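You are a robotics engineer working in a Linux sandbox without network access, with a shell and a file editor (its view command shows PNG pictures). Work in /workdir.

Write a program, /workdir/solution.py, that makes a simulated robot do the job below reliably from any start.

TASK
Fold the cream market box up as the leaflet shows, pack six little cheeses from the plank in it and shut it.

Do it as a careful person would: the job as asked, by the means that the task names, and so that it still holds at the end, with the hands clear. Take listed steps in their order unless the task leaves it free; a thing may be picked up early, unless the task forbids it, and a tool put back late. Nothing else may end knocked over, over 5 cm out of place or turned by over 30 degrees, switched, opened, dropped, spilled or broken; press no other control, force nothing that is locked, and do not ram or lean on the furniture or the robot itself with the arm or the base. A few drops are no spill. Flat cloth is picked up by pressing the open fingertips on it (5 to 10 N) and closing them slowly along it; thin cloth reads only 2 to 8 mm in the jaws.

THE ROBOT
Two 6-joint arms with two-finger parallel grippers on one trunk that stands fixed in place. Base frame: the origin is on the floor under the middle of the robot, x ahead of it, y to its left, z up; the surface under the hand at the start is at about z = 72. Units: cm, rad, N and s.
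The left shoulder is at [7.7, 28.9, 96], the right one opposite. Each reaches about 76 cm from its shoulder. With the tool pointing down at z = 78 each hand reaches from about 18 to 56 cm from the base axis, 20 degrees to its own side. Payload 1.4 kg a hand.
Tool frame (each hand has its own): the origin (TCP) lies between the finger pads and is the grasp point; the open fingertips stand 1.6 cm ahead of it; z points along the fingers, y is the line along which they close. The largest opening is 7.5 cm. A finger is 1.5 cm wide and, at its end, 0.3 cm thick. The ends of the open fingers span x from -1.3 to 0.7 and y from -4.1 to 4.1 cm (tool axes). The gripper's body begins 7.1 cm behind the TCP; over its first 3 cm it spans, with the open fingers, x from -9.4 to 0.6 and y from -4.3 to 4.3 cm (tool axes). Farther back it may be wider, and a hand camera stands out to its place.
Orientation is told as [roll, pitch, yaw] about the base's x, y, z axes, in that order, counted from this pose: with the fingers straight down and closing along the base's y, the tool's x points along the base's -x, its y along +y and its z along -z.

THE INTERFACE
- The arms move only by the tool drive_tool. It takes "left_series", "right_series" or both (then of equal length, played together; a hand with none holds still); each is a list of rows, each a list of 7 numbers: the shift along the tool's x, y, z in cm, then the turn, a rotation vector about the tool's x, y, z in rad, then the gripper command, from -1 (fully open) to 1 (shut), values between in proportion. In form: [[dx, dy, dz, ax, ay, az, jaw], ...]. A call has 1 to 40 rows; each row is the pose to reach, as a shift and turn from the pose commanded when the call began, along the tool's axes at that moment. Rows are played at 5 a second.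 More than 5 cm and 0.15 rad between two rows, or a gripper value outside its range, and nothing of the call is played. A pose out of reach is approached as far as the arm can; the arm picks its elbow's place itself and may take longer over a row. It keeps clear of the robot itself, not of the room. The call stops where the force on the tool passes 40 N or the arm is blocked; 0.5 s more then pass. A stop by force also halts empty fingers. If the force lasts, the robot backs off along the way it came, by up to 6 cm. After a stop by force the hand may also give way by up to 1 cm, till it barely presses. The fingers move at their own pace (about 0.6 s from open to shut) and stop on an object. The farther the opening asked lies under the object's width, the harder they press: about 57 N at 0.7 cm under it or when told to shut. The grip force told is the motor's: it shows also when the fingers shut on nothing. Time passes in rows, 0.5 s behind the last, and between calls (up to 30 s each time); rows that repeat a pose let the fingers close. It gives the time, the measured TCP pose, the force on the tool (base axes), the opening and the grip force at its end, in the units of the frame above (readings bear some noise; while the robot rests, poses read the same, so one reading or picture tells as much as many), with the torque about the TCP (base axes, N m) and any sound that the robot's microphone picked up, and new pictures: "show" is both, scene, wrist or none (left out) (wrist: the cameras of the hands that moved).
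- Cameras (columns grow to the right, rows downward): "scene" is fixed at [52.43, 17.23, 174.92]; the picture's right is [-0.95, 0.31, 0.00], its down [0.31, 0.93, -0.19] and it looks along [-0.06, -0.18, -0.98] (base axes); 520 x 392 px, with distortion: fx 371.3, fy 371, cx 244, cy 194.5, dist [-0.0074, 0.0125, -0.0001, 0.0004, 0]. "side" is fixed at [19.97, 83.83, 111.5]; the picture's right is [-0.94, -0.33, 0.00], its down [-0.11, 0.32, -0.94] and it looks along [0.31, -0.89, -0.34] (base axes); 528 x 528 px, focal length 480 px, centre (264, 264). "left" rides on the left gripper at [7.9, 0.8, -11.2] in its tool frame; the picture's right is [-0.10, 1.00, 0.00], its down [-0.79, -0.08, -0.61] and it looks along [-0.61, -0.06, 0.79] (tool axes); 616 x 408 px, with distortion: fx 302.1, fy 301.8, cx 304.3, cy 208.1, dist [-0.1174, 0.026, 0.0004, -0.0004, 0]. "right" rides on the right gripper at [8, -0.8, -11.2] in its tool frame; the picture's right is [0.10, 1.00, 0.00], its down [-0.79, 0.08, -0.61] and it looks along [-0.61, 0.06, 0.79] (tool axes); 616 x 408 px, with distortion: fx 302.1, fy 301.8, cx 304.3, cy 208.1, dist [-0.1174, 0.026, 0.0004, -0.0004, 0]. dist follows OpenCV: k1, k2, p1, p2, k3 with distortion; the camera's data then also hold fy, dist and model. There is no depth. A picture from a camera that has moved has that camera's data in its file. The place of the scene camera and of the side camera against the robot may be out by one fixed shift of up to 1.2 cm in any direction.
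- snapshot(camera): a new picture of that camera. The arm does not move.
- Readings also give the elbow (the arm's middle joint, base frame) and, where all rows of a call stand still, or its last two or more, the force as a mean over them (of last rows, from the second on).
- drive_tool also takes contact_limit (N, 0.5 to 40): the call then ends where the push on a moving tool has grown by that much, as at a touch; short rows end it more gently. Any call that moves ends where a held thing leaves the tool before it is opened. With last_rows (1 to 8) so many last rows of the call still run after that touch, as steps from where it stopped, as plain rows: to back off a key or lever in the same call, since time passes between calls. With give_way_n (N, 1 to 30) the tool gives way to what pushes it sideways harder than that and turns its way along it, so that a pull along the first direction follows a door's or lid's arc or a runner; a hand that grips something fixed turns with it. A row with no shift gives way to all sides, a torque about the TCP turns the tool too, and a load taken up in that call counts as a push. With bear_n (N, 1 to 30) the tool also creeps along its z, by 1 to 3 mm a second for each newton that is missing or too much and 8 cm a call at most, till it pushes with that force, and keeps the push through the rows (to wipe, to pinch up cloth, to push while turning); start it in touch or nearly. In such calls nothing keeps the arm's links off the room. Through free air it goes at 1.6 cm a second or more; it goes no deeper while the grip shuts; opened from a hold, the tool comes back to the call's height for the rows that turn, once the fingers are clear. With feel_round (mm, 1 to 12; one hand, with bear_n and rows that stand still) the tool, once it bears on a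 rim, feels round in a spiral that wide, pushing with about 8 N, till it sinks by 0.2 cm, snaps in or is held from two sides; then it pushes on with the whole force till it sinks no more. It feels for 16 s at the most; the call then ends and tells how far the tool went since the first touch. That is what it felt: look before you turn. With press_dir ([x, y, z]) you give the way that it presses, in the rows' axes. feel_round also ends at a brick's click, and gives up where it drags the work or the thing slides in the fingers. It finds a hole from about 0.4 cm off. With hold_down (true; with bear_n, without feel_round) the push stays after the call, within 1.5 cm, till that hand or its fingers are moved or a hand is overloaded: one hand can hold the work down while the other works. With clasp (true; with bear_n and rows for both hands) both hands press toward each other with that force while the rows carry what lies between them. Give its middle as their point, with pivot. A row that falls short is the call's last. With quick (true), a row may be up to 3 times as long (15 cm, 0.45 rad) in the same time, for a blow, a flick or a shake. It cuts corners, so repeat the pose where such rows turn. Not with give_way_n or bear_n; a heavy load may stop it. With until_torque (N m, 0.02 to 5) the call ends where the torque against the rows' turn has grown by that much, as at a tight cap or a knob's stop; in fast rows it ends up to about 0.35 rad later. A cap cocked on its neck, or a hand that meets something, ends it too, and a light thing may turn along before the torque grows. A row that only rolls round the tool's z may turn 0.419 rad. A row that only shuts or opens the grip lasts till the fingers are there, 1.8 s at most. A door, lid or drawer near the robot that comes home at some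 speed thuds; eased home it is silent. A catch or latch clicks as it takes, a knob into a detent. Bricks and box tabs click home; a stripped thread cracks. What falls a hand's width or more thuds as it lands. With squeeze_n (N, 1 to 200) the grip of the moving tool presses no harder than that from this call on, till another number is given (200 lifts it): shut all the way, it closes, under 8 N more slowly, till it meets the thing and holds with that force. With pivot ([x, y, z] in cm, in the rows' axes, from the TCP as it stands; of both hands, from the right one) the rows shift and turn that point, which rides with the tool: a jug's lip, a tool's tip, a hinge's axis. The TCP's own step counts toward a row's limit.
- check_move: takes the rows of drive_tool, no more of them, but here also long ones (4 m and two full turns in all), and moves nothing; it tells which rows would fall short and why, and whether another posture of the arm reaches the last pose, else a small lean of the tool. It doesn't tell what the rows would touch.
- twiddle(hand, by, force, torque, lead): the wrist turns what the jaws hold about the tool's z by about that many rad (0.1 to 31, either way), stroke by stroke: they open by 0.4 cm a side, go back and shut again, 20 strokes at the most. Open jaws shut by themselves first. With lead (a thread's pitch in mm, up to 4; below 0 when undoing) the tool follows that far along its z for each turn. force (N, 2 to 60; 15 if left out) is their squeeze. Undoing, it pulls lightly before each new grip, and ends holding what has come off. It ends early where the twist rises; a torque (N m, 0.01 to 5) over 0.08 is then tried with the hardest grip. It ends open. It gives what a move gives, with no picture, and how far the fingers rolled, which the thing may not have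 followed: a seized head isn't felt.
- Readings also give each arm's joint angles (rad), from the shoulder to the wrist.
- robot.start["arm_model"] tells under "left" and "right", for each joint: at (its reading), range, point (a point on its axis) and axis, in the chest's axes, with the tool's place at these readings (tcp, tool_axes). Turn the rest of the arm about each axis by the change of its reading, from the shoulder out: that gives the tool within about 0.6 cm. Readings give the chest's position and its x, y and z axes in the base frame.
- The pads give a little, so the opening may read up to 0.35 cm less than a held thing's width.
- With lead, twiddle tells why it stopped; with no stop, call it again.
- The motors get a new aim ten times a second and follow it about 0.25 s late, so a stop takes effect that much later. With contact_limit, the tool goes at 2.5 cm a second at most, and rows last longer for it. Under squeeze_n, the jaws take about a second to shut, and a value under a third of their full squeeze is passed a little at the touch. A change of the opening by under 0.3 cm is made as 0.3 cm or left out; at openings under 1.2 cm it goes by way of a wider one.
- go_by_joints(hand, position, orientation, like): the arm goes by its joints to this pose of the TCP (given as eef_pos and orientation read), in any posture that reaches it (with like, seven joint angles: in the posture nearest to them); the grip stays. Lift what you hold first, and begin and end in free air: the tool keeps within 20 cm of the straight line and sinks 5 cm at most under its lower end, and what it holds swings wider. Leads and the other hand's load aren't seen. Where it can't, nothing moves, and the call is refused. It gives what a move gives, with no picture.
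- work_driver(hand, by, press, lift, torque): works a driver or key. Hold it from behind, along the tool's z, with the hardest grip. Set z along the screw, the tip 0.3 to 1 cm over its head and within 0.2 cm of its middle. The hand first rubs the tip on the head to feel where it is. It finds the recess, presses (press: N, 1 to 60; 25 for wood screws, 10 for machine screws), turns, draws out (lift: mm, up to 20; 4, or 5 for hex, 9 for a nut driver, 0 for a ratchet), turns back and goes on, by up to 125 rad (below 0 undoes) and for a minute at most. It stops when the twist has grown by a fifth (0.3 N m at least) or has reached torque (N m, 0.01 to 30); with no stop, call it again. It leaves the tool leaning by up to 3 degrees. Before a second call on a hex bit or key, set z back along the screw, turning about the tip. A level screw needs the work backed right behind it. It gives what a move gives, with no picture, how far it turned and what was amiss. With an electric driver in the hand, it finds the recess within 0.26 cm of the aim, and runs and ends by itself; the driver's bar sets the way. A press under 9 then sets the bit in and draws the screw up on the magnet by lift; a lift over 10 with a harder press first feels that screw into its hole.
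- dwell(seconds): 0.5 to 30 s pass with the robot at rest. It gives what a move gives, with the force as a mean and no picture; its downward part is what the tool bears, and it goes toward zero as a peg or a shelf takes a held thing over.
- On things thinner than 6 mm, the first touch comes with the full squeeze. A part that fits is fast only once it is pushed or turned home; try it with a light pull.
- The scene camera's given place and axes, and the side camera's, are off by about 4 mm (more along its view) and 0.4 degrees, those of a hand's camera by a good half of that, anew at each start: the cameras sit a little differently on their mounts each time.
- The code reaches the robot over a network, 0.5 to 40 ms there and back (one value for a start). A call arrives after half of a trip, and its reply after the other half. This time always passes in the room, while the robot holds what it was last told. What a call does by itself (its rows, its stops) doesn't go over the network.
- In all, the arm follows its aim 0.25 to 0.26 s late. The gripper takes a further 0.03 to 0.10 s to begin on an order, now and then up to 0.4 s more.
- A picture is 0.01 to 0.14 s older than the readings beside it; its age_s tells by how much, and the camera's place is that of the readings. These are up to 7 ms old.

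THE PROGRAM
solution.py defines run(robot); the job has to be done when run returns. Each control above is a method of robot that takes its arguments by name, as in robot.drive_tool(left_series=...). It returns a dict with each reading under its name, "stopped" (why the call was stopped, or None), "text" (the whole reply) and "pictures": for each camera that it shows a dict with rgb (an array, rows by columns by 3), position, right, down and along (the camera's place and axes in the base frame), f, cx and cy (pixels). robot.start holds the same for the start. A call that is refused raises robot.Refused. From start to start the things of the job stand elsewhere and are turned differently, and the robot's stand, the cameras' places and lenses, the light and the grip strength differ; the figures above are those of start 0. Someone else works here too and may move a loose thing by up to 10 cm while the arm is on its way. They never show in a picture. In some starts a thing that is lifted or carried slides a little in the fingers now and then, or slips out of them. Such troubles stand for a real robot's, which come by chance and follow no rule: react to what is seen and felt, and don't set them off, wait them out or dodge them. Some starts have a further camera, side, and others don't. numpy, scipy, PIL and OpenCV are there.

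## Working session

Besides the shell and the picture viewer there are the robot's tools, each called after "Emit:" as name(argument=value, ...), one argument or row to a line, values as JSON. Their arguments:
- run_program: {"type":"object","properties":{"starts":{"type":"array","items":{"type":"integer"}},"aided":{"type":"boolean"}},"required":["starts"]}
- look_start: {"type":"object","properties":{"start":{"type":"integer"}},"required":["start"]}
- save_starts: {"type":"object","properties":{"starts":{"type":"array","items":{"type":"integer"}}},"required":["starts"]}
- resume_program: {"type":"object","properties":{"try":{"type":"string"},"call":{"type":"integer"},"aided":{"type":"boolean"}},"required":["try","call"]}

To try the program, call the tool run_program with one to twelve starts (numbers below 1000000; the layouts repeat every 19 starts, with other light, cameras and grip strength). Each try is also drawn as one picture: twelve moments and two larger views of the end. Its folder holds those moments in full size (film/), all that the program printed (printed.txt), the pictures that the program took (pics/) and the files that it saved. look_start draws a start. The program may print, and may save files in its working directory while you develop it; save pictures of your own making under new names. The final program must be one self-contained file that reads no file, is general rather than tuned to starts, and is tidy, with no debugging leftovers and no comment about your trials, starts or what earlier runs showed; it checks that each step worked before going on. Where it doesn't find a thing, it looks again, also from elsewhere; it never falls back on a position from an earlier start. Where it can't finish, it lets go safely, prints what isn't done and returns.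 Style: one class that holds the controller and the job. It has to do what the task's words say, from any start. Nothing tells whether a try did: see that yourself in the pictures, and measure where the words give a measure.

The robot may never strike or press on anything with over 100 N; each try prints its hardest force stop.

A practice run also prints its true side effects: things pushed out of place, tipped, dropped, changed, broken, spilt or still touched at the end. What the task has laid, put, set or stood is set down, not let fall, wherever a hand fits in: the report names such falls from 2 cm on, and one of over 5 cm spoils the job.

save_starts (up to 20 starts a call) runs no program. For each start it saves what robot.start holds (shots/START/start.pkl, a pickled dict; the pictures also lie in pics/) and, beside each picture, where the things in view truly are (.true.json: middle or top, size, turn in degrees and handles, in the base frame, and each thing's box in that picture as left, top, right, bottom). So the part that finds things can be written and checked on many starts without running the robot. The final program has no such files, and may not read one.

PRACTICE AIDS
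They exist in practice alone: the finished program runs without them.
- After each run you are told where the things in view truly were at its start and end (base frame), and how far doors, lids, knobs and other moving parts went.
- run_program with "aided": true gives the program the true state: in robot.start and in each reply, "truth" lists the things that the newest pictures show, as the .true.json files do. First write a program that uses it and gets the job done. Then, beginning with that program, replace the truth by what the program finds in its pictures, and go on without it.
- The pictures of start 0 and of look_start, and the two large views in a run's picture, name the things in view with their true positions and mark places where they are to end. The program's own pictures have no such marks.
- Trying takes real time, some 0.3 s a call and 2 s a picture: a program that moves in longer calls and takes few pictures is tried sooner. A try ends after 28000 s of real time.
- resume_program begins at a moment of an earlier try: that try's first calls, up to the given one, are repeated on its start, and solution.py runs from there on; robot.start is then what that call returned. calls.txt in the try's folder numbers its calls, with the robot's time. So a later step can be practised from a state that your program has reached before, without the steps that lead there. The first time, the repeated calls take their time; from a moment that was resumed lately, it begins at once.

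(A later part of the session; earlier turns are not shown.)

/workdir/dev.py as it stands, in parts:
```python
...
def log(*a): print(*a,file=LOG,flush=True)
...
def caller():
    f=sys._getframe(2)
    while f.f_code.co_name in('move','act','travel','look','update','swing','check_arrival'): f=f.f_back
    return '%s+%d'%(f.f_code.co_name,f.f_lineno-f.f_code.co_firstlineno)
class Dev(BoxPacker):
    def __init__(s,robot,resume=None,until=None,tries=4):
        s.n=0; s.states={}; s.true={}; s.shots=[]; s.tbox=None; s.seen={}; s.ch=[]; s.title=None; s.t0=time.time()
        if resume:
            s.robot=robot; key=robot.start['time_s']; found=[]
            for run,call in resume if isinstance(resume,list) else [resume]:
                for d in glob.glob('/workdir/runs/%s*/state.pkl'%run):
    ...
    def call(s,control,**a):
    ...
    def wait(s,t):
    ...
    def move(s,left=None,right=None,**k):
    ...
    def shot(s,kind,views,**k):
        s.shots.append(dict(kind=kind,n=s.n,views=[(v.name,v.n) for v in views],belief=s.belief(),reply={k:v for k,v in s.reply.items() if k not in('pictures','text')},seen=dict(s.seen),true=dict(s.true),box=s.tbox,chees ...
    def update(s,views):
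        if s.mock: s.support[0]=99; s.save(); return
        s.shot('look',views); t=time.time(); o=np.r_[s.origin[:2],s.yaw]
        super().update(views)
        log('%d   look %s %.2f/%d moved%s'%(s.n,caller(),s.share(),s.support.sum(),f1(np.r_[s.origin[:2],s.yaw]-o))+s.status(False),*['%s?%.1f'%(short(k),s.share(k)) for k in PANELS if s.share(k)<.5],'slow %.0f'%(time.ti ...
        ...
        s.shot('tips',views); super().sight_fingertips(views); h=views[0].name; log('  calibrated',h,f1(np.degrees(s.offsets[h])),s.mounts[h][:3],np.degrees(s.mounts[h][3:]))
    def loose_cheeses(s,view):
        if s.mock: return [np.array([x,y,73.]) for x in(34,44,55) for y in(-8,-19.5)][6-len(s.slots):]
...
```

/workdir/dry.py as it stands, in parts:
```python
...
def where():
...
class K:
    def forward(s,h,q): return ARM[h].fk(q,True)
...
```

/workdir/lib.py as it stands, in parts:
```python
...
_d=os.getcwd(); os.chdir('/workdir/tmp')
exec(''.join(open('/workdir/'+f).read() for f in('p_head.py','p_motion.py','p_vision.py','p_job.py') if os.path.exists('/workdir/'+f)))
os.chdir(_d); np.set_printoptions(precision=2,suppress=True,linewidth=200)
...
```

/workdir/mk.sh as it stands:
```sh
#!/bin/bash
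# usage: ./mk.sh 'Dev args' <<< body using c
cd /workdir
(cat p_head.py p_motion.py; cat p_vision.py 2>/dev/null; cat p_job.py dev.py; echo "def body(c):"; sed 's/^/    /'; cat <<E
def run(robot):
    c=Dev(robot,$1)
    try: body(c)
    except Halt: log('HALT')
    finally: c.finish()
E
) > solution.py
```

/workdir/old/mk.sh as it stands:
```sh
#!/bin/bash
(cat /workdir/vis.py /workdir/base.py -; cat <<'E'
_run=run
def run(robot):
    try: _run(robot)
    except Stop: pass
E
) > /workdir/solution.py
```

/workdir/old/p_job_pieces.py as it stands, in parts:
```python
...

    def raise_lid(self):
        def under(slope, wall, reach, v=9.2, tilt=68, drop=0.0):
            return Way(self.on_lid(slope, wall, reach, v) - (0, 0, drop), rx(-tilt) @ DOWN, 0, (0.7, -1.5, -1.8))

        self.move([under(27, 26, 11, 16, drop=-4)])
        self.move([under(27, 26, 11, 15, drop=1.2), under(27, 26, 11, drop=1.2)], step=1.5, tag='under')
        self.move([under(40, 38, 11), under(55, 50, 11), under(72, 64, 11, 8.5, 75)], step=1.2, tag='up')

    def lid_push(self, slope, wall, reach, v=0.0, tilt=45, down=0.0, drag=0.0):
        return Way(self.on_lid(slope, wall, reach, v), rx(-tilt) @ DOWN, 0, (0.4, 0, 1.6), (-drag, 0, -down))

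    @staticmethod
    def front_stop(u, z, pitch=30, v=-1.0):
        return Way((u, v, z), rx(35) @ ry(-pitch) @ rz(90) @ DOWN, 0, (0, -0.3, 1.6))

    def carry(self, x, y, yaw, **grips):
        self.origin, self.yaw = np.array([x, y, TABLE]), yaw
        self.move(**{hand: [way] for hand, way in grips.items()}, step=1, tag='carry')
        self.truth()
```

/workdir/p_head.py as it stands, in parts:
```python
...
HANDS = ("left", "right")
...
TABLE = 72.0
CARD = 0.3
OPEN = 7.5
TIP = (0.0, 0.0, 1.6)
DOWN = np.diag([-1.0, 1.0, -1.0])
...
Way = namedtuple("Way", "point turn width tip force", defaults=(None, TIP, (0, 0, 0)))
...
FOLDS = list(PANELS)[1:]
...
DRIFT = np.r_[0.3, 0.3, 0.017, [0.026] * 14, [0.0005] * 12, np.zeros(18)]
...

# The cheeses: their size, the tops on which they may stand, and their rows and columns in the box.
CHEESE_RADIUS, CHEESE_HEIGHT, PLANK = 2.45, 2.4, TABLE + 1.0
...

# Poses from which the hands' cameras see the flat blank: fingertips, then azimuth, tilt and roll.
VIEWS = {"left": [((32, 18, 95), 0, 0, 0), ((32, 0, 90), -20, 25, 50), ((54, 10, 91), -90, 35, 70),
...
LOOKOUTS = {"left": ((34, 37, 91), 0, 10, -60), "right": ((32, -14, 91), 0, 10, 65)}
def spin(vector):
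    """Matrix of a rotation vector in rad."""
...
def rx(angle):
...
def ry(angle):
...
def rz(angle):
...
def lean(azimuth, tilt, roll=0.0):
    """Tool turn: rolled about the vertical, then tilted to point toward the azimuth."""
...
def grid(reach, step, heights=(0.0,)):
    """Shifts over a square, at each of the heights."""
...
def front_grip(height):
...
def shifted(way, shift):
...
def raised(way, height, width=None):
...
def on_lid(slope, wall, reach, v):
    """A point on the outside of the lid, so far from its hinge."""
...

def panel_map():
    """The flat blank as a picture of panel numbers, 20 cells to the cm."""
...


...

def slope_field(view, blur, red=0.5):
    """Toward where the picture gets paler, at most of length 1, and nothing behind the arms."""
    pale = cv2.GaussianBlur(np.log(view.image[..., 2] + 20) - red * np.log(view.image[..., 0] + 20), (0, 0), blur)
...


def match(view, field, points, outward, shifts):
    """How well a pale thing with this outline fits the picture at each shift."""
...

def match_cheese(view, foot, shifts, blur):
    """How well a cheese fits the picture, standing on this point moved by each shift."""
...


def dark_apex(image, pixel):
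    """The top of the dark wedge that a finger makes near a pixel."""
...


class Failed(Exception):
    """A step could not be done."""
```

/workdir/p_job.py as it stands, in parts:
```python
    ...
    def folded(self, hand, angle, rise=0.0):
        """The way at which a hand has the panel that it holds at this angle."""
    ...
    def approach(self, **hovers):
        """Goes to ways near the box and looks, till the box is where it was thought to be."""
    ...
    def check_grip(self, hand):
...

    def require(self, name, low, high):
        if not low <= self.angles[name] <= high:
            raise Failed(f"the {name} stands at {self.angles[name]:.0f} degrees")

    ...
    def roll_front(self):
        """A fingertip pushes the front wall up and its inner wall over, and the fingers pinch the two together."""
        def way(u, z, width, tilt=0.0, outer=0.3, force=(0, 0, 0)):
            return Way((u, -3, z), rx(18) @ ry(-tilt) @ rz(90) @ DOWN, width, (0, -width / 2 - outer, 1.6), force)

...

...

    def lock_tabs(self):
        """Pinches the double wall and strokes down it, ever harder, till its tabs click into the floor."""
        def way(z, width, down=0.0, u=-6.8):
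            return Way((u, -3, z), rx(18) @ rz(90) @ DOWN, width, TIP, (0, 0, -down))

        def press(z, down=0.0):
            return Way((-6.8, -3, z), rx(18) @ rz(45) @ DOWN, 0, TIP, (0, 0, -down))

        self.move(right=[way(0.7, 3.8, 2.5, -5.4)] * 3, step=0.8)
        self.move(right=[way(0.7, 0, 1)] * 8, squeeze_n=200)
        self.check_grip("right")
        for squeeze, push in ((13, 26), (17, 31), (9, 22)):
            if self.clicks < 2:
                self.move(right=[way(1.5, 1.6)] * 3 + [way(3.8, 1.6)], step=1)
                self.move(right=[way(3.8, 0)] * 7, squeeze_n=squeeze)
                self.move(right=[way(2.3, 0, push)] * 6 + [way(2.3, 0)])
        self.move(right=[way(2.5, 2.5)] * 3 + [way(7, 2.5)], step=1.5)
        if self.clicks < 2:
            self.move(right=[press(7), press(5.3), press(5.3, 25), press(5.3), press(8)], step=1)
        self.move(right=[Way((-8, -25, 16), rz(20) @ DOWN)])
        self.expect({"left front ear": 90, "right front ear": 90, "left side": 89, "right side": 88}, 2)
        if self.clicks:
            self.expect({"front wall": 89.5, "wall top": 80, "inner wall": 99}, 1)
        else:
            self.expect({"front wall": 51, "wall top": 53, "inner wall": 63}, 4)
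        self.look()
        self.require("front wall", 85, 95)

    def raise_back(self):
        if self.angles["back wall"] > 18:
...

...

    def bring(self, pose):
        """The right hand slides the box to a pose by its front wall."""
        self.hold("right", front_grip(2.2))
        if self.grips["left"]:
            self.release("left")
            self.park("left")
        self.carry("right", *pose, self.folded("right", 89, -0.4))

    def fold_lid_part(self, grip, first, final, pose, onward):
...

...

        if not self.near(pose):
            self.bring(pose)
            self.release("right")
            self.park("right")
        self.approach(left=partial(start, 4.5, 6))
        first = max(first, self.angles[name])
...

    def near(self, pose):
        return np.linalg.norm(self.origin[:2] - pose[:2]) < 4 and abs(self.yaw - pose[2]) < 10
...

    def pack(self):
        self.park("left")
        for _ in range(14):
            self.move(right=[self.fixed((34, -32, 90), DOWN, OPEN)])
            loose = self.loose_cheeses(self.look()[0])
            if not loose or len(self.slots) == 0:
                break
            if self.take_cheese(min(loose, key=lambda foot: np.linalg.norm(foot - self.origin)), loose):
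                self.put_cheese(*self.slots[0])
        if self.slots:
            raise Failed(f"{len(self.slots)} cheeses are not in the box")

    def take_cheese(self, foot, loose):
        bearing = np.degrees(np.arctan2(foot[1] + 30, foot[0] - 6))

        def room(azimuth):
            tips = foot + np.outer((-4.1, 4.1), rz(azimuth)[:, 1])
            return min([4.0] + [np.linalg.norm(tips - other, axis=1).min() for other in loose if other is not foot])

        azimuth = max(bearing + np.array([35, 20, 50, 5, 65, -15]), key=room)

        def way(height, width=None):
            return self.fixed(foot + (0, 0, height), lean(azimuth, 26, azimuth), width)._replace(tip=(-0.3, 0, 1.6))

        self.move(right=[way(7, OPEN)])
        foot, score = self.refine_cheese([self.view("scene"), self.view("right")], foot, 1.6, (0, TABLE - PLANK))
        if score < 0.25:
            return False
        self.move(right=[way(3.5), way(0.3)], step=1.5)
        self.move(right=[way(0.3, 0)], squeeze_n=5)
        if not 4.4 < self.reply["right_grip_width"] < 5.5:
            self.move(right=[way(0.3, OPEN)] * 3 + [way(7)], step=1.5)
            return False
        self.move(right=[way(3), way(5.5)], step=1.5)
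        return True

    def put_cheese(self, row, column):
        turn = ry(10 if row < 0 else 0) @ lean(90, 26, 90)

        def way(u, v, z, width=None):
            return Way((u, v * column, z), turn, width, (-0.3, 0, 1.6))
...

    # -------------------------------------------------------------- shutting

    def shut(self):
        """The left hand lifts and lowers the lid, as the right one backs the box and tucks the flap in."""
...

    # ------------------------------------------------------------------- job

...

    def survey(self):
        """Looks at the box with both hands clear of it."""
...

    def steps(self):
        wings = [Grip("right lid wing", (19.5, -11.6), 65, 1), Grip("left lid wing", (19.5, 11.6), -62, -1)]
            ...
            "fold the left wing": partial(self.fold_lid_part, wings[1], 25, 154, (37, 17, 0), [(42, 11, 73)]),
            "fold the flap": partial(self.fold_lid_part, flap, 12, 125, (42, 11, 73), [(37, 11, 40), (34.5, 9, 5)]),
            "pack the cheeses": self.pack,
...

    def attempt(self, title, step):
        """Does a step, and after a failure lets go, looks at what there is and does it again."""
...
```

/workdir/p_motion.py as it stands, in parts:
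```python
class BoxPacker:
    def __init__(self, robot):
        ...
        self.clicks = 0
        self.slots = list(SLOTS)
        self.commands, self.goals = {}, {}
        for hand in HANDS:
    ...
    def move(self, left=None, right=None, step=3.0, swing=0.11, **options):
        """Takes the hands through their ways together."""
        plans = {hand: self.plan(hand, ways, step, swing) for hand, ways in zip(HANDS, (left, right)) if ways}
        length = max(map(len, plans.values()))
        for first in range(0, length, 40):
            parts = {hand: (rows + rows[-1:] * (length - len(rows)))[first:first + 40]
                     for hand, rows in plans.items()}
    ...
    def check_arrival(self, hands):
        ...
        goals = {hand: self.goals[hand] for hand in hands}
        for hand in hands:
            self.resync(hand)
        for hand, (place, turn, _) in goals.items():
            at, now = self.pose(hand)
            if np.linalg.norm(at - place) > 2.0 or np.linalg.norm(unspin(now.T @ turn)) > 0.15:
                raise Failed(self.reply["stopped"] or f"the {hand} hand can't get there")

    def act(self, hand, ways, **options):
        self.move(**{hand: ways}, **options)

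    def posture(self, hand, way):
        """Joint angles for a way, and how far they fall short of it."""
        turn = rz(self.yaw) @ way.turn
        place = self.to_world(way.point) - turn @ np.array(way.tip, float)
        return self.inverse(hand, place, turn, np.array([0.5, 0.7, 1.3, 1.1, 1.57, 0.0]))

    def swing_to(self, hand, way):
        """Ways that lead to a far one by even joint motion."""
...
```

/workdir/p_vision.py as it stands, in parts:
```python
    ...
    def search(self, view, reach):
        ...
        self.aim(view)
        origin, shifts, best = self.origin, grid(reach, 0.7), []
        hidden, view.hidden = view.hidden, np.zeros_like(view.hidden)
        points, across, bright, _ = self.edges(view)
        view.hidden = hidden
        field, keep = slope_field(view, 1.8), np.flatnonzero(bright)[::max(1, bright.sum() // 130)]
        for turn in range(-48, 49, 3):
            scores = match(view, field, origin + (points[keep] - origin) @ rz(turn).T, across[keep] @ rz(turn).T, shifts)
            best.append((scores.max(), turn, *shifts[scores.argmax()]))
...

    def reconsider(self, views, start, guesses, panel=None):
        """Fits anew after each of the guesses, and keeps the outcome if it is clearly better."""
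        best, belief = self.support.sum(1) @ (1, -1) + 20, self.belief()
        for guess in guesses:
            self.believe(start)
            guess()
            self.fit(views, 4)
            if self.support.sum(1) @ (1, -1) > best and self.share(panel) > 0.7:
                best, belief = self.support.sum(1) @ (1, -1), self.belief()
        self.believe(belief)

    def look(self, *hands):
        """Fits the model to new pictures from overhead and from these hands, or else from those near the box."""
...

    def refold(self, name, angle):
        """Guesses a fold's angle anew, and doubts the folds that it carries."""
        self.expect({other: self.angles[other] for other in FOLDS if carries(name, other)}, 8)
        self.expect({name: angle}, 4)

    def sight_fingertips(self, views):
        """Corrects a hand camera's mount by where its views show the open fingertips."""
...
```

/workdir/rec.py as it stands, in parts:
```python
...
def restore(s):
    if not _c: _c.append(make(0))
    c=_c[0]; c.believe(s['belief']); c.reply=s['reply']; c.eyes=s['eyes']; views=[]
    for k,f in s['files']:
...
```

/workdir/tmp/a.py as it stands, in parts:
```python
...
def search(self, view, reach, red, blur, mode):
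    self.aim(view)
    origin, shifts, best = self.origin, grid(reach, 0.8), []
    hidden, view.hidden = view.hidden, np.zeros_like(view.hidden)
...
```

```bash
cd /workdir && mkdir -p old/v65 && cp p_*.py dev.py old/v65/ && python3 - <<'E'
import re
def sub(f,a,b):
    s=open(f).read(); assert s.count(a)==1,(f,a,s.count(a)); open(f,'w').write(s.replace(a,b))
def between(f,a,b,new):
    s=open(f).read(); i=s.index(a); j=s.index(b,i) if b else len(s); open(f,'w').write(s[:i]+new+s[j:])
H,M,V,J='p_head.py','p_motion.py','p_vision.py','p_job.py'
# ---- head
between(H,'# The cheeses: their size','# Poses from which','''# The cheeses: the rim of the top face over the foot, the tops on which they may stand, and their places in the box.
RING = np.array([(np.cos(angle), np.sin(angle), 0) for angle in np.radians(np.arange(0, 360, 7.5))])
CHEESE_RIM = 2.35 * RING + (0, 0, 2.15)
PLANK = TABLE + 1.0
SLOTS = [np.array([u, v, CARD]) for u in (3.3, -2.5) for v in (0, 5.7, -5.7)]
PACKING = (34.5, 9, 5)

''')
between(H,'def match_cheese','def dark_apex','')
sub(H,'def slope_field(view, blur, red=0.5):\n    """Toward where the picture gets paler, at most of length 1, and nothing behind the arms."""',
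 'def slope_field(view, blur, red):\n    """Toward where the picture gets brighter and, by the share `red`, less red; nothing behind the arms."""')
# ---- motion
sub(M,'''        self.slots = list(SLOTS)
''','''        self.locked = ()
        self.adrift = set()
''')
sub(M,'''        """Takes the hands through their ways together."""
''','''        """Takes the hands through their ways together."""
        self.anchor()
''')
sub(M,'''        for hand in hands:
            self.resync(hand)
        for hand, (place''','''        for hand in hands:
            self.resync(hand)
            self.adrift.add(hand)
        for hand, (place''')
sub(M,'''                raise Failed(self.reply["stopped"] or f"the {hand} hand can't get there")
''','''                raise Failed(self.reply["stopped"] or f"the {hand} hand can't get there")

    def anchor(self):
        """Rows count from the pose last commanded, which is unknown after a stop. This sets it anew."""
        for hand in sorted(self.adrift):
            place, turn = self.commands[hand]
            with suppress(Failed):
                self.call("go_by_joints", hand=hand, position=place.tolist(), like=list(self.reply[hand + "_joint angles"]),
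                          orientation=Rotation.from_matrix(turn @ DOWN).as_euler("xyz").tolist())
                if not self.reply["stopped"]:
                    self.adrift.remove(hand)
''')
sub(M,'''            parts = {hand: (rows +''','''            self.anchor()
            parts = {hand: (rows +''')
sub(M,'''together."""
        self.anchor()
''','''together."""
''')
# ---- vision
between(V,'        points, across, bright, _ = self.edges(view)\n        view.hidden = hidden','            scores = match','''        points, across, _, _ = self.edges(view)
        view.hidden = hidden
        outline = np.flatnonzero(np.isinf(self.box_depth(view.place, points + 0.5 * across)))
        field, keep = slope_field(view, 1.8, 0.9), outline[::max(1, len(outline) // 100)]
        for turn in range(-48, 49, 4):
''')
sub(V,'grid(reach, 0.7), []','grid(reach, 0.8), []')
between(V,'    def look(self','    def refold','''    def look(self, *hands, check=()):
        """Fits the model to new pictures from overhead and from these hands, or else from those near the box."""
        hands = hands or [hand for hand in HANDS if np.linalg.norm(self.where(hand)) < 32]
        views = [self.view(name) for name in ("scene", *hands)]
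        self.update(views, check)
        return views

    def update(self, views, check=()):
        """Fits the model, seeks the box if that fits badly, and tries other angles for doubtful folds."""
        drift = DRIFT.copy()
        drift[[3 + FOLDS.index(name) for name in self.locked]] = 0
        self.spread += np.diag(drift ** 2)
        start = self.belief()
        self.fit(views)
        if self.share() < 0.8:
            self.reconsider(views, start, [partial(self.search, views[0], 18)])
        for name in FOLDS:
            if name not in self.locked and (name in check or self.share() < 0.8 and self.share(name) < 0.4):
                start = self.belief()
                start["spread"] += np.diag(drift ** 2)
                self.reconsider(views, start, [partial(self.refold, name, angle) for angle in range(0, 111, 10)], name)
        for view in views:
            self.aim(view)

''')
between(V,'    def loose_cheeses',None,'''    def cheeses(self, view):
        """The feet of the cheeses that the overhead view shows in the box, and of those outside it."""
        def peaks(feet, least):
            scores, found = match(view, slope_field(view, 1.0, 0), feet[0] + CHEESE_RIM, RING, feet - feet[0]), []
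            while scores.max() > least:
                found.append(feet[scores.argmax()])
                scores[np.linalg.norm(feet - found[-1], axis=1) < 4.4] = 0
            return found

        floor, table = grid(7.2, 0.15, [CARD]), grid(32, 0.3) + (44, -6, PLANK)
        return (peaks(self.origin + floor[np.abs(floor[:, 0]) < 5.5] @ rz(self.yaw).T, 0.43),
                peaks(table[np.isinf(self.box_depth(view.place, table + (0, 0, 2.4)))], 0.56))

    def sight_cheese(self, foot, heights):
        """The foot of the cheese that the right hand's camera shows near a place, or None."""
        view, shifts, found = self.view("right"), grid(2.4, 0.2), []
        coarse, fine = slope_field(view, 3.0, 0.3), slope_field(view, 1.5, 0.3)
        for height in heights:
            spot = np.array([*foot[:2], height])
            for field, steps in ((coarse, shifts), (fine, grid(0.3, 0.05))):
                scores = match(view, field, spot + CHEESE_RIM, RING, steps)
                spot = spot + steps[scores.argmax()]
            found.append((scores.max(), spot))
        score, spot = max(found, key=lambda result: result[0])
        return spot if score > 0.45 else None
''')
# ---- job
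sub(J,'''    def require(self, name, low, high):
''','''    def verify(self, name, low, high):
        """Looks whether a fold has come out as it should."""
        self.look()
        if self.share(name) < 0.7:
            self.look(check=[name])
        self.require(name, low, high)

    def require(self, name, low, high):
''')
s=open(J).read(); s,n=re.subn(r'        self\.look\(\)\n        self\.require\(','        self.verify(',s); print(n); open(J,'w').write(s)
between(J,'    def lock_tabs','    def raise_back','''    def lock_tabs(self):
        """The right hand pinches the double wall, and the left one presses on it till its tabs click into the floor."""
        def way(z, width, down=0.0, u=-6.8):
            return Way((u, -3, z), rx(18) @ rz(90) @ DOWN, width, TIP, (0, 0, -down))

        def press(z, down=0.0, v=6.5):
            return Way((-6.8, v, z), rx(-22) @ DOWN, 0, (-0.3, 0, 1.6), (0, 0, -down))

        self.move(right=[way(0.7, 3.8, 2.5, -5.4)] * 3 + [way(0.7, 2.8, 1, -6.0)] * 2, step=0.8)
        self.move(right=[way(*pose) for pose in np.linspace((2.0, 2.8), (3.4, 0.4), 6)] + [way(3.4, 0)] * 4, squeeze_n=40)
        self.check_grip("right")
        self.move(right=[way(2.6, 0)] * 3, squeeze_n=10)
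        self.release("left")
        self.move([press(9, v=9), press(7), press(5.4)], step=1.2)
        for push in (12, 18, 24, 30, 35):
            if self.clicks < 2:
                self.move([press(5.3, push)] * 4)
        self.move([press(5.4), press(9, v=9), press(11, v=12)], [way(2.6, 2.5)] * 12 + [way(7, 2.5)], step=1.5)
        self.move(right=[Way((-8, -25, 16), rz(20) @ DOWN)])
        self.expect({"left front ear": 89.5, "right front ear": 89.5, "left side": 89, "right side": 89}, 0.7)
        self.expect({"front wall": 89.5, "wall top": 80, "inner wall": 99}, 0.7)
        if self.clicks < 2:
            self.expect({"front wall": 51, "wall top": 53, "inner wall": 63}, 4)
            self.expect({"left front ear": 83, "right front ear": 83, "left side": 84, "right side": 84}, 3)
        self.verify("front wall", 85, 95)
        self.locked = ("front wall", "wall top", "inner wall", "left side", "right side", "left front ear", "right front ear")

''')
sub(J,'''    def bring(self, pose):
        """The right hand slides the box to a pose by its front wall."""
        self.hold("right", front_grip(2.2))
        if self.grips["left"]:
            self.release("left")
            self.park("left")
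        self.carry("right", *pose, self.folded("right", 89, -0.4))
''','''    def bring(self, pose, height):
        """The right hand slides the box to a pose by its front wall, unless it stands near there."""
        if np.linalg.norm(self.origin[:2] - pose[:2]) < 3.5 and abs(self.yaw - pose[2]) < 10:
            return False
        self.hold("right", front_grip(height))
        self.release("left")
        self.park("left")
        self.carry("right", *pose, self.folded("right", 89, -0.4))
        self.release("right")
        self.park("right")
        return True
''')
sub(J,'''        if not self.near(pose):
            self.bring(pose)
            self.release("right")
            self.park("right")
''','''        self.bring(pose, 2.2)
''')
between(J,'    def near(self','    # ----','')
between(J,'    def pack(self','    # -------------------------------------------------------------- shutting','''    def pack(self):
        """Sets cheeses into the free slots, and strays into theirs, till the overhead view shows six in place."""
        def gap(foot, slot):
            return np.linalg.norm(self.to_box(foot) - slot)

        self.park("left")
        for _ in range(14):
            self.move(right=[self.fixed((34, -32, 90), DOWN, OPEN)])
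            packed, loose = self.cheeses(self.look()[0])
            if len(packed) == len(SLOTS):
                return
            if self.bring(PACKING, 3.2):
                continue
            free = [slot for slot in SLOTS if all(gap(foot, slot) > 1.3 for foot in packed)]
            strays = [foot for foot in packed if all(gap(foot, slot) > 1.3 for slot in SLOTS)]
            if strays:
                slot = min(free, key=partial(gap, strays[0]))
                held = self.take_cheese(strays[0], self.cheese_turn(self.to_box(strays[0])), 6.3, [TABLE + CARD])
            elif loose:
                slot, held = free[0], self.take_loose(loose)
            else:
                raise Failed("no further cheese is seen")
            if held:
                self.put_cheese(slot)
        raise Failed("not all cheeses are in the box")

    @staticmethod
    def cheese_turn(slot):
        """The hand leans along the rows of cheeses, and away from the front wall."""
        return ry(10 if slot[0] < 0 else 0) @ lean(90, 26, 90)

    def take_loose(self, loose):
        """Takes the cheese nearest to the box, with the fingers where its neighbours leave room."""
        foot, *others = sorted(loose, key=lambda foot: np.linalg.norm(foot - self.origin))

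        def room(azimuth):
            tips = foot + np.outer((-4.1, 4.1), rz(azimuth)[:, 1])
            return min([4.0] + [np.linalg.norm(tips - other, axis=1).min() for other in others])

        bearing = np.degrees(np.arctan2(foot[1] + 30, foot[0] - 6))
        azimuth = max(bearing + np.array([35, 20, 50, 5, 65, -15]), key=room) - self.yaw
        return self.take_cheese(foot, lean(azimuth, 26, azimuth), OPEN, [PLANK, TABLE])

    def take_cheese(self, foot, turn, width, heights):
        """Looks at a cheese twice on the way down, then grips it gently and lifts it. Tells whether it is held."""
        def way(height, width=width):
            return Way(self.to_box(foot) + (0, 0, height), turn, width, CHEESE_TIP)

        for height in (8, 5.5):
            self.move(right=[way(height)])
            foot, before = self.sight_cheese(foot, heights), foot
            if foot is None or height < 8 and np.linalg.norm(foot - before) > 1.0:
                self.move(right=[raised(self.here("right"), 4)])
                return False
            heights = [foot[2]]
        self.move(right=[way(3.5), way(0.3)], step=1.5)
        self.move(right=[way(0.3, 0)], squeeze_n=5)
        if self.has_cheese():
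            self.move(right=[way(3, 0), way(CARRY + TABLE - foot[2], 0)], step=1.5)
        else:
            self.move(right=[way(0.3)] * 3 + [way(8)], step=1.5)
        return self.has_cheese()

    def has_cheese(self):
        return 4.4 < self.reply["right_grip_width"] < 5.5 and self.widths["right"] == 0

    def put_cheese(self, slot):
        """Carries a cheese in over the right side, lowers it clear of its neighbours and slides it home."""
        above, low = slot * (1.15, 1.08, 0), 1.3 if slot[0] < 0 else 0.9

        def way(spot, z, width=None):
            return Way((*spot[:2], z), self.cheese_turn(slot), width, CHEESE_TIP)

        if self.where("right")[1] < -15:
            self.move(right=[way((above[0], -16), CARRY)])
        if self.has_cheese():
            self.approach(right=partial(way, above, CARRY))
        if self.has_cheese():
            self.move(right=[way(above, CARRY), way(above, 6), way(above, low + 1.6), way(slot, low)], step=0.9)
            self.move(right=[way(slot, low, 5.7)] * 3 + [way(slot * (1.15, 1, 0), 4.5), way(above, 9)], step=1)

''')
sub(H,'PACKING = (34.5, 9, 5)\n','PACKING = (34.5, 9, 5)\nCHEESE_TIP, CARRY = (-0.3, 0, 1.6), 7.5\n')
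sub(J,'[(37, 11, 40), (34.5, 9, 5)]','[(37, 11, 40), PACKING]')
sub(H,'def panel_map():','''def lid_push(slope, wall, reach, tilt=45, down=0.0, drag=0.0, v=0.0):
    """The left hand's fingertips on the outside of the lid."""
    return Way(on_lid(slope, wall, reach, v), rx(-tilt) @ DOWN, 0, (0.4, 0, 1.6), (-drag, 0, -down))


def backstop(u, z, pitch=30, v=0.0, force=0.0):
    """The right hand's fingertips before the box."""
    return Way((u, v, z), rx(35) @ ry(-pitch) @ rz(90) @ DOWN, 0, (0, -0.3, 1.6), (force, 0, 0))


def panel_map():''')
between(J,'    def shut(self','    # ------------------------------------------------------------------- job','''    def raise_lid(self):
        """The left hand lifts the lid and swings it over the box, which the right one keeps from sliding."""
        def under(slope, wall, v=9.2, tilt=68, drop=0.0):
            return Way(on_lid(slope, wall, 11, v) - (0, 0, drop), rx(-tilt) @ DOWN, 0, (0.7, -1.5, -1.8))

        def beside(v, drop):
            return under(self.angles["back wall"] + self.angles["lid"], self.angles["back wall"], v, drop=drop)

        self.hold("right", front_grip(3.2))
        self.carry("right", 40, 10, 30)
        self.approach(left=partial(beside, 16, -4))
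        stages = [stage for stage in ((40, 38), (55, 50)) if stage[1] > self.angles["back wall"]] + [(72, 64, 8.5, 75)]
        self.move([beside(15, 1.2), beside(9.2, 1.2)] + [under(*stage) for stage in stages], step=1.2)
        self.expect({"back wall": 64, "lid": max(8, self.angles["lid"])}, 5)
        self.release("right", 3, 4)
        self.look()
        self.move(right=[backstop(-9, 8), backstop(-9, 3), backstop(-7.3, 3)], step=1.5)
        self.move([lid_push(85, 72, 10.5, 72, v=2), lid_push(100, 82, 10, 65, 0, 1.5), lid_push(115, 88, 9, 55, 0.5, 2)], step=1)
        self.expect({"back wall": 88, "lid": 25}, 5)
        self.doubt(1.5, 6)
        self.look()
        self.move([lid_push(130, 90, 8, 50, 1.5, 2), lid_push(148, 90, 7, 45, 1.5, 1)], step=1)
        self.move(right=[backstop(-8.3, 3.5), backstop(-8.8, 7)], step=1)
        self.expect({"back wall": 89, "lid": 58}, 4)
        self.doubt(0.7, 3)

    def shut(self):
        """The right hand tucks the flap in behind the front wall, as the left one presses the lid home."""
        def tuck(fold, force, gap=0.0):
            u, _, z = on_lid(154, 90, 13.25, 0) + ry(-154 - fold) @ (4.15, 0, 0)
            return backstop(u - gap, z - 1.0, 22, force=force)

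        if self.angles["back wall"] + self.angles["lid"] < 125:
            self.raise_lid()
        else:
            self.approach(left=partial(lid_push, 130, 90, 8), right=partial(backstop, -11, 9, v=-4))
        self.verify("lid", 40, 100)
        flap = min(75, self.angles["lid flap"])
        self.move([lid_push(155, 90, 7.5, 48, 1.5, 1)], step=0.6)
        self.move(right=[tuck(flap, 0, 0.7), tuck(75, 0.3), tuck(88, 1), tuck(100, 1.5), tuck(107, 1.8)], step=0.6)
        self.move([lid_push(163, 90, 7.5, 48, 5, 1), lid_push(170, 90, 7.5, 48, 8, 1)], step=0.6)
        self.move(right=[backstop(-8.5, 6.3), backstop(-9, 9, v=-12)], step=1)
        self.move([lid_push(180, 90, 8, 45, 7, 1)], step=0.6)
        self.wait(12)
        self.move([lid_push(180, 90, 8), lid_push(165, 90, 8), lid_push(140, 90, 10)], step=0.6)
        self.expect({"back wall": 88, "lid": 92, "lid flap": 88}, 4)
        self.doubt(0.5, 2)
        self.survey("lid")
        self.require("lid", 84, 100)

''')
between(J,'    def survey','    def steps','''    def survey(self, *check):
        """Looks at the box with both hands clear of it."""
        self.travel(**{hand: self.fixed(point, lean(*turn), OPEN) for hand, (point, *turn) in LOOKOUTS.items()})
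        self.look(*HANDS, check=check)

    def let_go(self):
        """Opens both hands, draws them back and raises them from the shoulders."""
        for hand in HANDS:
            way, self.grips[hand] = self.here(hand), None
            way = way._replace(width=min(OPEN, self.reply[hand + "_grip_width"] + 2.5))
            with suppress(Failed):
                self.act(hand, [way] * 3 + [shifted(way, -4 * way.turn[:, 2])], step=1.5)
            place, turn = self.pose(hand)
            _, _, points, axes = self.forward(hand, self.joints(hand))
            lift = spin(axes[1] * max(0, TABLE + 19 - place[2]) / np.cross(axes[1], place - points[1])[2])
            with suppress(Failed):
                self.act(hand, [self.fixed(points[1] + lift @ (place + turn @ TIP - points[1]), lift @ turn)], step=1.5)

''')
# ---- dev
D='dev.py'
sub(D,"        if resume:\n","        if resume:\n            s.locked=(); s.adrift=set()\n")
sub(D,"'swing','check_arrival')","'swing','check_arrival','verify')")
sub(D,"def update(s,views):","def update(s,views,check=()):")
sub(D,"super().update(views)","super().update(views,check)")
sub(D,"s.shot('look',views)","s.shot('look',views,locked=s.locked,check=check)")
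between(D,"    def loose_cheeses","    def attempt",'''    def cheeses(s,view):
        if s.mock:
            k=s.k=getattr(s,'k',-1)+1; return [s.to_world(x) for x in SLOTS[:k]],[np.array([x,y,73.]) for x in(34,44,55) for y in(-8,-19.5)][k:]
        s.shot('loose',[view]); r=super().cheeses(view); g=s.to_box(s.tbox['centre'])*(1,1,0) if s.tbox else 0
        log('  packed',*[f1(s.to_box(x)[:2]) for x in r[0]],'loose',len(r[1]),'true',*[f1((s.to_box(x['centre'])-g)[:2])+('T%d'%x['tilt'] if x['tilt']>3 else '') for x in s.ch if abs(s.to_box(x['centre'])[1])<14 or x['tilt']>3]); return r
    def sight_cheese(s,foot,heights):
        if s.mock: s.view('right'); return foot
        f=super().sight_cheese(foot,heights); s.shot('cheese',[SimpleNamespace(name='right',n=s.n)],foot=foot)
        log('  cheese none') if f is None else log('  cheese',f1(f),'shift',f1(f-foot),*['true'+f1(x['centre']-f-(0,0,1.2)) for x in s.ch if np.linalg.norm(x['centre']-f)<4]); return f
    def anchor(s):
        was=set(s.adrift); super().anchor()
        if s.adrift: log('  !!still adrift',s.adrift)
        if was: s.save()
''')
sub('rec.py',"c.eyes=s['eyes'];","c.eyes=s['eyes']; c.locked=s.get('locked',());")
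E
cat dry.py | head -70
```

```text
6
"""dry run of solution.py on ideal arms: catches crashes and rows out of reach"""
import sys,pickle,json,runpy,os,numpy as np
sys.path.insert(0,'/workdir')
from kin import *
n=int(sys.argv[1]) if len(sys.argv)>1 else 0
LIM=float(sys.argv[2]) if len(sys.argv)>2 else 3
exec(open('/workdir/clear.py').read())
def where():
    import traceback
    f=[x for x in traceback.extract_stack() if x.filename.endswith('solution.py') and x.name not in('move','call','act','run','body','job','attempt','tried','go')]
    return '/'.join(x.name for x in f)+':%d'%f[-1].lineno
OUT={}
def say(key,worst,*a):
    if key not in OUT or worst<OUT[key][0]: OUT[key]=(worst,' '.join(map(str,a)))
class K:
    def forward(s,h,q): return ARM[h].fk(q,True)
class Robot:
    class Refused(Exception): pass
    def __init__(s):
        s.start=pickle.load(open(f'/workdir/shots/{n}/start.pkl','rb')); s.start['truth']=json.load(open(f'/workdir/shots/{n}/pics/000_scene.true.json'))['things']
        s.start['mock']=1; s.d=dict(s.start); s.k=0; s.sync(); s.d['truth']=None
    def sync(s):
        s.P={h:(np.array(s.d[h+'_eef_pos']),rpy(*s.d[h+'_orientation'])) for h in ARM}; s.q={h:np.array(s.d[h+'_joint angles'])[[0,1,3,4,5,6]] for h in ARM}
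    def drive_tool(s,**k):
        s.sq=k.get('squeeze_n',getattr(s,'sq',0)); s.k+=1; s.d=dict(s.d); tr={h:[(s.q[h],s.d[h+'_grip_width'])] for h in ARM}
        for h in ARM:
            rows=k.get(h+'_series')
            if not rows: continue
            assert len(rows)<=40; p0,Q=s.P[h]; bad=0; prev=np.zeros(7); near=99
            for i,r in enumerate(rows):
                r=np.array(r)
                if np.linalg.norm(r[:3]-prev[:3])>5 or (Rot.from_rotvec(prev[3:6]).inv()*Rot.from_rotvec(r[3:6])).magnitude()>.15: say(where()+' long',0,s.k,h,i)
                prev=r; p,R=p0+Q@r[:3],Q@Rot.from_rotvec(r[3:6]).as_matrix(); s.q[h],e=ARM[h].ik(p,R,s.q[h] if s.q[h][2]>.25 else np.r_[s.q[h][0],.9,1.1,1.2,s.q[h][4:]])
                tr[h].append((s.q[h],(1-r[6])*3.75))
                if e>bad: bad=e; at=(i,p.round(1),s.q[h].round(2))
            if bad>.1: say(where()+' short',-bad,s.k,h,'by %.1f'%bad,*at)
            s.P[h]=(p,R); s.d[h+'_eef_pos']=list(p); s.d[h+'_orientation']=list(Rot.from_matrix(R@R0).as_euler('xyz')); s.d[h+'_grip_width']=max(4.9 if s.sq==5 else .23,(1-rows[-1][6])*3.75)
            s.d[h+'_joint angles']=list(np.insert(s.q[h],2,0))
        N=max(map(len,tr.values())); W={}
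        for i in range(1,N):
            S={h:spheres(K(),h,*tr[h][min(i,len(tr[h])-1)]) for h in ARM}
            for h in ARM:
                if len(tr[h])>1:
                    g,a=body_gap(*S[h]); W[h]=min(W.get(h,(99,)),(round(g,1),NAMES[a],i))
                    q=tr[h][i][0]; m=np.degrees(np.minimum(q-ARM[h].rng[:,0],ARM[h].rng[:,1]-q)); m[2]-=12; W[h+' joint']=min(W.get(h+' joint',(99,)),(round(m.min()/3,1),'j%d'%m.argmin(),i))
                    X,kk=S[h]; z=X[:,2]-72-np.array([-9,1,2.5,1.5,3.5,4,4,4])[kk]; W[h+' table']=min(W.get(h+' table',(99,)),(round(z.min()+2,1),NAMES[kk[z.argmin()]],i))
            g,a,b=arm_gap(*S['left'],*S['right']); W['arms']=min(W.get('arms',(99,)),(round(g-1,1),NAMES[a]+'-'+NAMES[b],i))
        t=' '.join('%s %.1f %s @%d;'%(h,*w) for h,w in W.items() if w[0]<LIM)
        if t: say(where(),min(w[0] for w in W.values()),s.k,t)
        s.d['pictures']={}; s.d['text']='heard: click, click' if s.sq==13 else ''; s.d['stopped']=None; return s.d
    def setpose(s,reply):
        s.d.update(reply); s.sync(); return s.d
    def dwell(s,**k): s.k+=1; return s.d
    def snapshot(s,camera): s.k+=1; return {'pictures':{},'text':''}
os.makedirs('/workdir/tmp/dry',exist_ok=True); os.chdir('/workdir/tmp/dry')
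import warnings; warnings.simplefilter('ignore')
try: runpy.run_path('/workdir/solution.py')['run'](Robot()); print('dry ok')
finally:
    for k,v in list(OUT.items())[:45]: print(k,v[1])
```

```bash
cd /workdir && sed -i "s/if s.sq==13 else/if s.sq==10 and 'left_series' in k and s.P['left'][0][2]<79 else/" dry.py && ./mk.sh 'tries=3' <<< "c.run()" && python3 dry.py 0 2 | cut -c1-170; grep -E "FAILED|END" tmp/dry/log.txt
cat > tmp/a.py <<'E'
exec(open('/workdir/rec.py').read())
L=("front wall", "wall top", "inner wall", "left side", "right side", "left front ear", "right front ear")
for n in (6,8,10,11,13):
    s=[s for s in load('065_start%d'%n) if s['kind']=='look'][-1]; c,views=restore(s); c.locked=L
    c.expect(dict(zip(L,(89.5,80,99,89,89,89.5,89.5))),.7); t=time.time(); c.fit(views); q=c.share(),c.share('lid')
    c.update(views,['lid']); print(n,'first %.2f %.2f'%q,'then %.2f %.2f'%(c.share(),c.share('lid')),{short(k):round(c.angles[k]) for k in('back wall','lid','lid flap')},'%.0fs'%(time.time()-t))
E
python3 tmp/a.py
```

```text
The box is folded, packed and shut.
dry ok
fold_ear:999 75 left joint 1.9 j5 @25;
roll_front/lock_tabs:1096 163 arms 1.8 rail-motor @2;
fold_lid_part/approach:829 195 left joint 1.3 j4 @14;
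fold_lid_part:1147 212 left table 1.1 cam @4;
fold_lid_part:1150 215 left table 1.0 rail @22;
shut:1287 357 arms 0.2 tip-tip @9;
shut:1288 358 arms -0.1 tip-tip @1;
shut:1289 359 arms 1.9 tip-tip @1;
END real 5 robot 0 09:16:30
6 first 0.97 0.98 then 0.97 0.92 {'BW': 87, 'L': 108, 'LF': 88} 2s
8 first 0.86 0.69 then 0.84 0.76 {'BW': 94, 'L': 1, 'LF': 90} 2s
10 first 0.99 0.98 then 0.99 0.98 {'BW': 88, 'L': 93, 'LF': 88} 2s
11 first 0.97 0.98 then 0.99 0.97 {'BW': 87, 'L': 102, 'LF': 88} 2s
13 first 0.69 0.49 then 0.96 0.98 {'BW': 51, 'L': 50, 'LF': 61} 4s
```

```bash
cd /workdir && cat > ed.py <<'E'
import re
def sub(f,a,b):
    s=open(f).read(); assert s.count(a)==1,(f,a,s.count(a)); open(f,'w').write(s.replace(a,b))
def between(f,a,b,new):
    s=open(f).read(); i=s.index(a); j=s.index(b,i) if b else len(s); open(f,'w').write(s[:i]+new+s[j:])
H,M,V,J,D='p_head.py','p_motion.py','p_vision.py','p_job.py','dev.py'
E
python3 - <<'E'
exec(open('ed.py').read())
between(V,'    def reconsider','    def look(','''    def reconsider(self, views, start, guesses, panel=None):
        """Fits anew after each of the guesses, and keeps the outcome if it is clearly better."""
        best, belief = self.support.sum(1) @ (1, -2) + 25, self.belief()
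        for guess in guesses:
            self.believe(start)
            guess()
            self.fit(views, 4)
            if self.support.sum(1) @ (1, -2) > best and self.share(panel) > 0.7:
                best, belief = self.support.sum(1) @ (1, -2), self.belief()
        self.believe(belief)

''')
between(V,'        for name in FOLDS:\n            if name not in self.locked','        for view in views:\n            self.aim(view)\n\n    def refold','''        for name in FOLDS:
            if name not in self.locked and self.share(name) < (0.85 if name in check else 0.4 * (self.share() < 0.8)):
                start.update(origin=self.origin, yaw=self.yaw, angles=self.angles)
                self.reconsider(views, start, [partial(self.refold, name, angle) for angle in range(0, 101, 10)], name)
''')
sub(V,"        self.expect({name: angle}, 4)\n","        self.expect({name: angle}, 4)\n        self.doubt(0.7, 2)\n")
sub(J,'''        self.look()
        if self.share(name) < 0.7:
            self.look(check=[name])
''','''        self.look(check=[name])
''')
sub(J,'self.survey("lid")','self.survey("lid", "back wall")')
E
sed -i "s/\['lid'\]/['lid','back wall']/" tmp/a.py; python3 tmp/a.py
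```

```text
6 first 0.97 0.98 then 0.97 0.98 {'BW': 87, 'L': 93, 'LF': 88} 0s
8 first 0.86 0.69 then 0.89 0.79 {'BW': 94, 'L': 83, 'LF': 88} 3s
10 first 0.99 0.98 then 0.99 0.98 {'BW': 88, 'L': 96, 'LF': 88} 0s
11 first 0.97 0.98 then 0.98 0.98 {'BW': 87, 'L': 94, 'LF': 88} 0s
13 first 0.69 0.27 then 0.94 0.98 {'BW': 50, 'L': 52, 'LF': 100} 4s
```

```bash
cd /workdir && cat > tmp/a.py <<'E'
exec(open('/workdir/rec.py').read())
L=("front wall", "wall top", "inner wall", "left side", "right side", "left front ear", "right front ear")
out=[]
for n in (8,6):
    s=[s for s in load('065_start%d'%n) if s['kind']=='look'][-1]; c,views=restore(s); c.locked=L
    c.expect(dict(zip(L,(89.5,80,99,89,89,89.5,89.5))),.7); b=c.belief()
    for a in ((50,70,80,90,60) if n==8 else (92,)):
        c.believe(b); c.refold('lid',a); c.fit(views,4); print(a,c.support.sum(1),{short(k):round(c.angles[k]) for k in('back wall','lid','lid flap')},c.share('lid'))
    out.append(draw(c,views,290))
save(out)
E
python3 tmp/a.py; grep -o '"name": "cream market box \(lid\|back wall\)"[^}]*' runs/065_start8/*.json | head -3
```

```text
50 [465 152] {'BW': 92, 'L': 54, 'LF': 81} 0.44966442953020136
70 [511  83] {'BW': 95, 'L': 81, 'LF': 88} 0.7164179104477612
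80 [512  80] {'BW': 95, 'L': 81, 'LF': 88} 0.7277227722772277
90 [529  71] {'BW': 94, 'L': 83, 'LF': 88} 0.7614213197969543
60 [408 119] {'BW': 97, 'L': 59, 'LF': 93} 0.43478260869565216
92 [598  14] {'BW': 87, 'L': 93, 'LF': 88} 0.9849624060150376grep: runs/065_start8/*.json: No such file or directory
```

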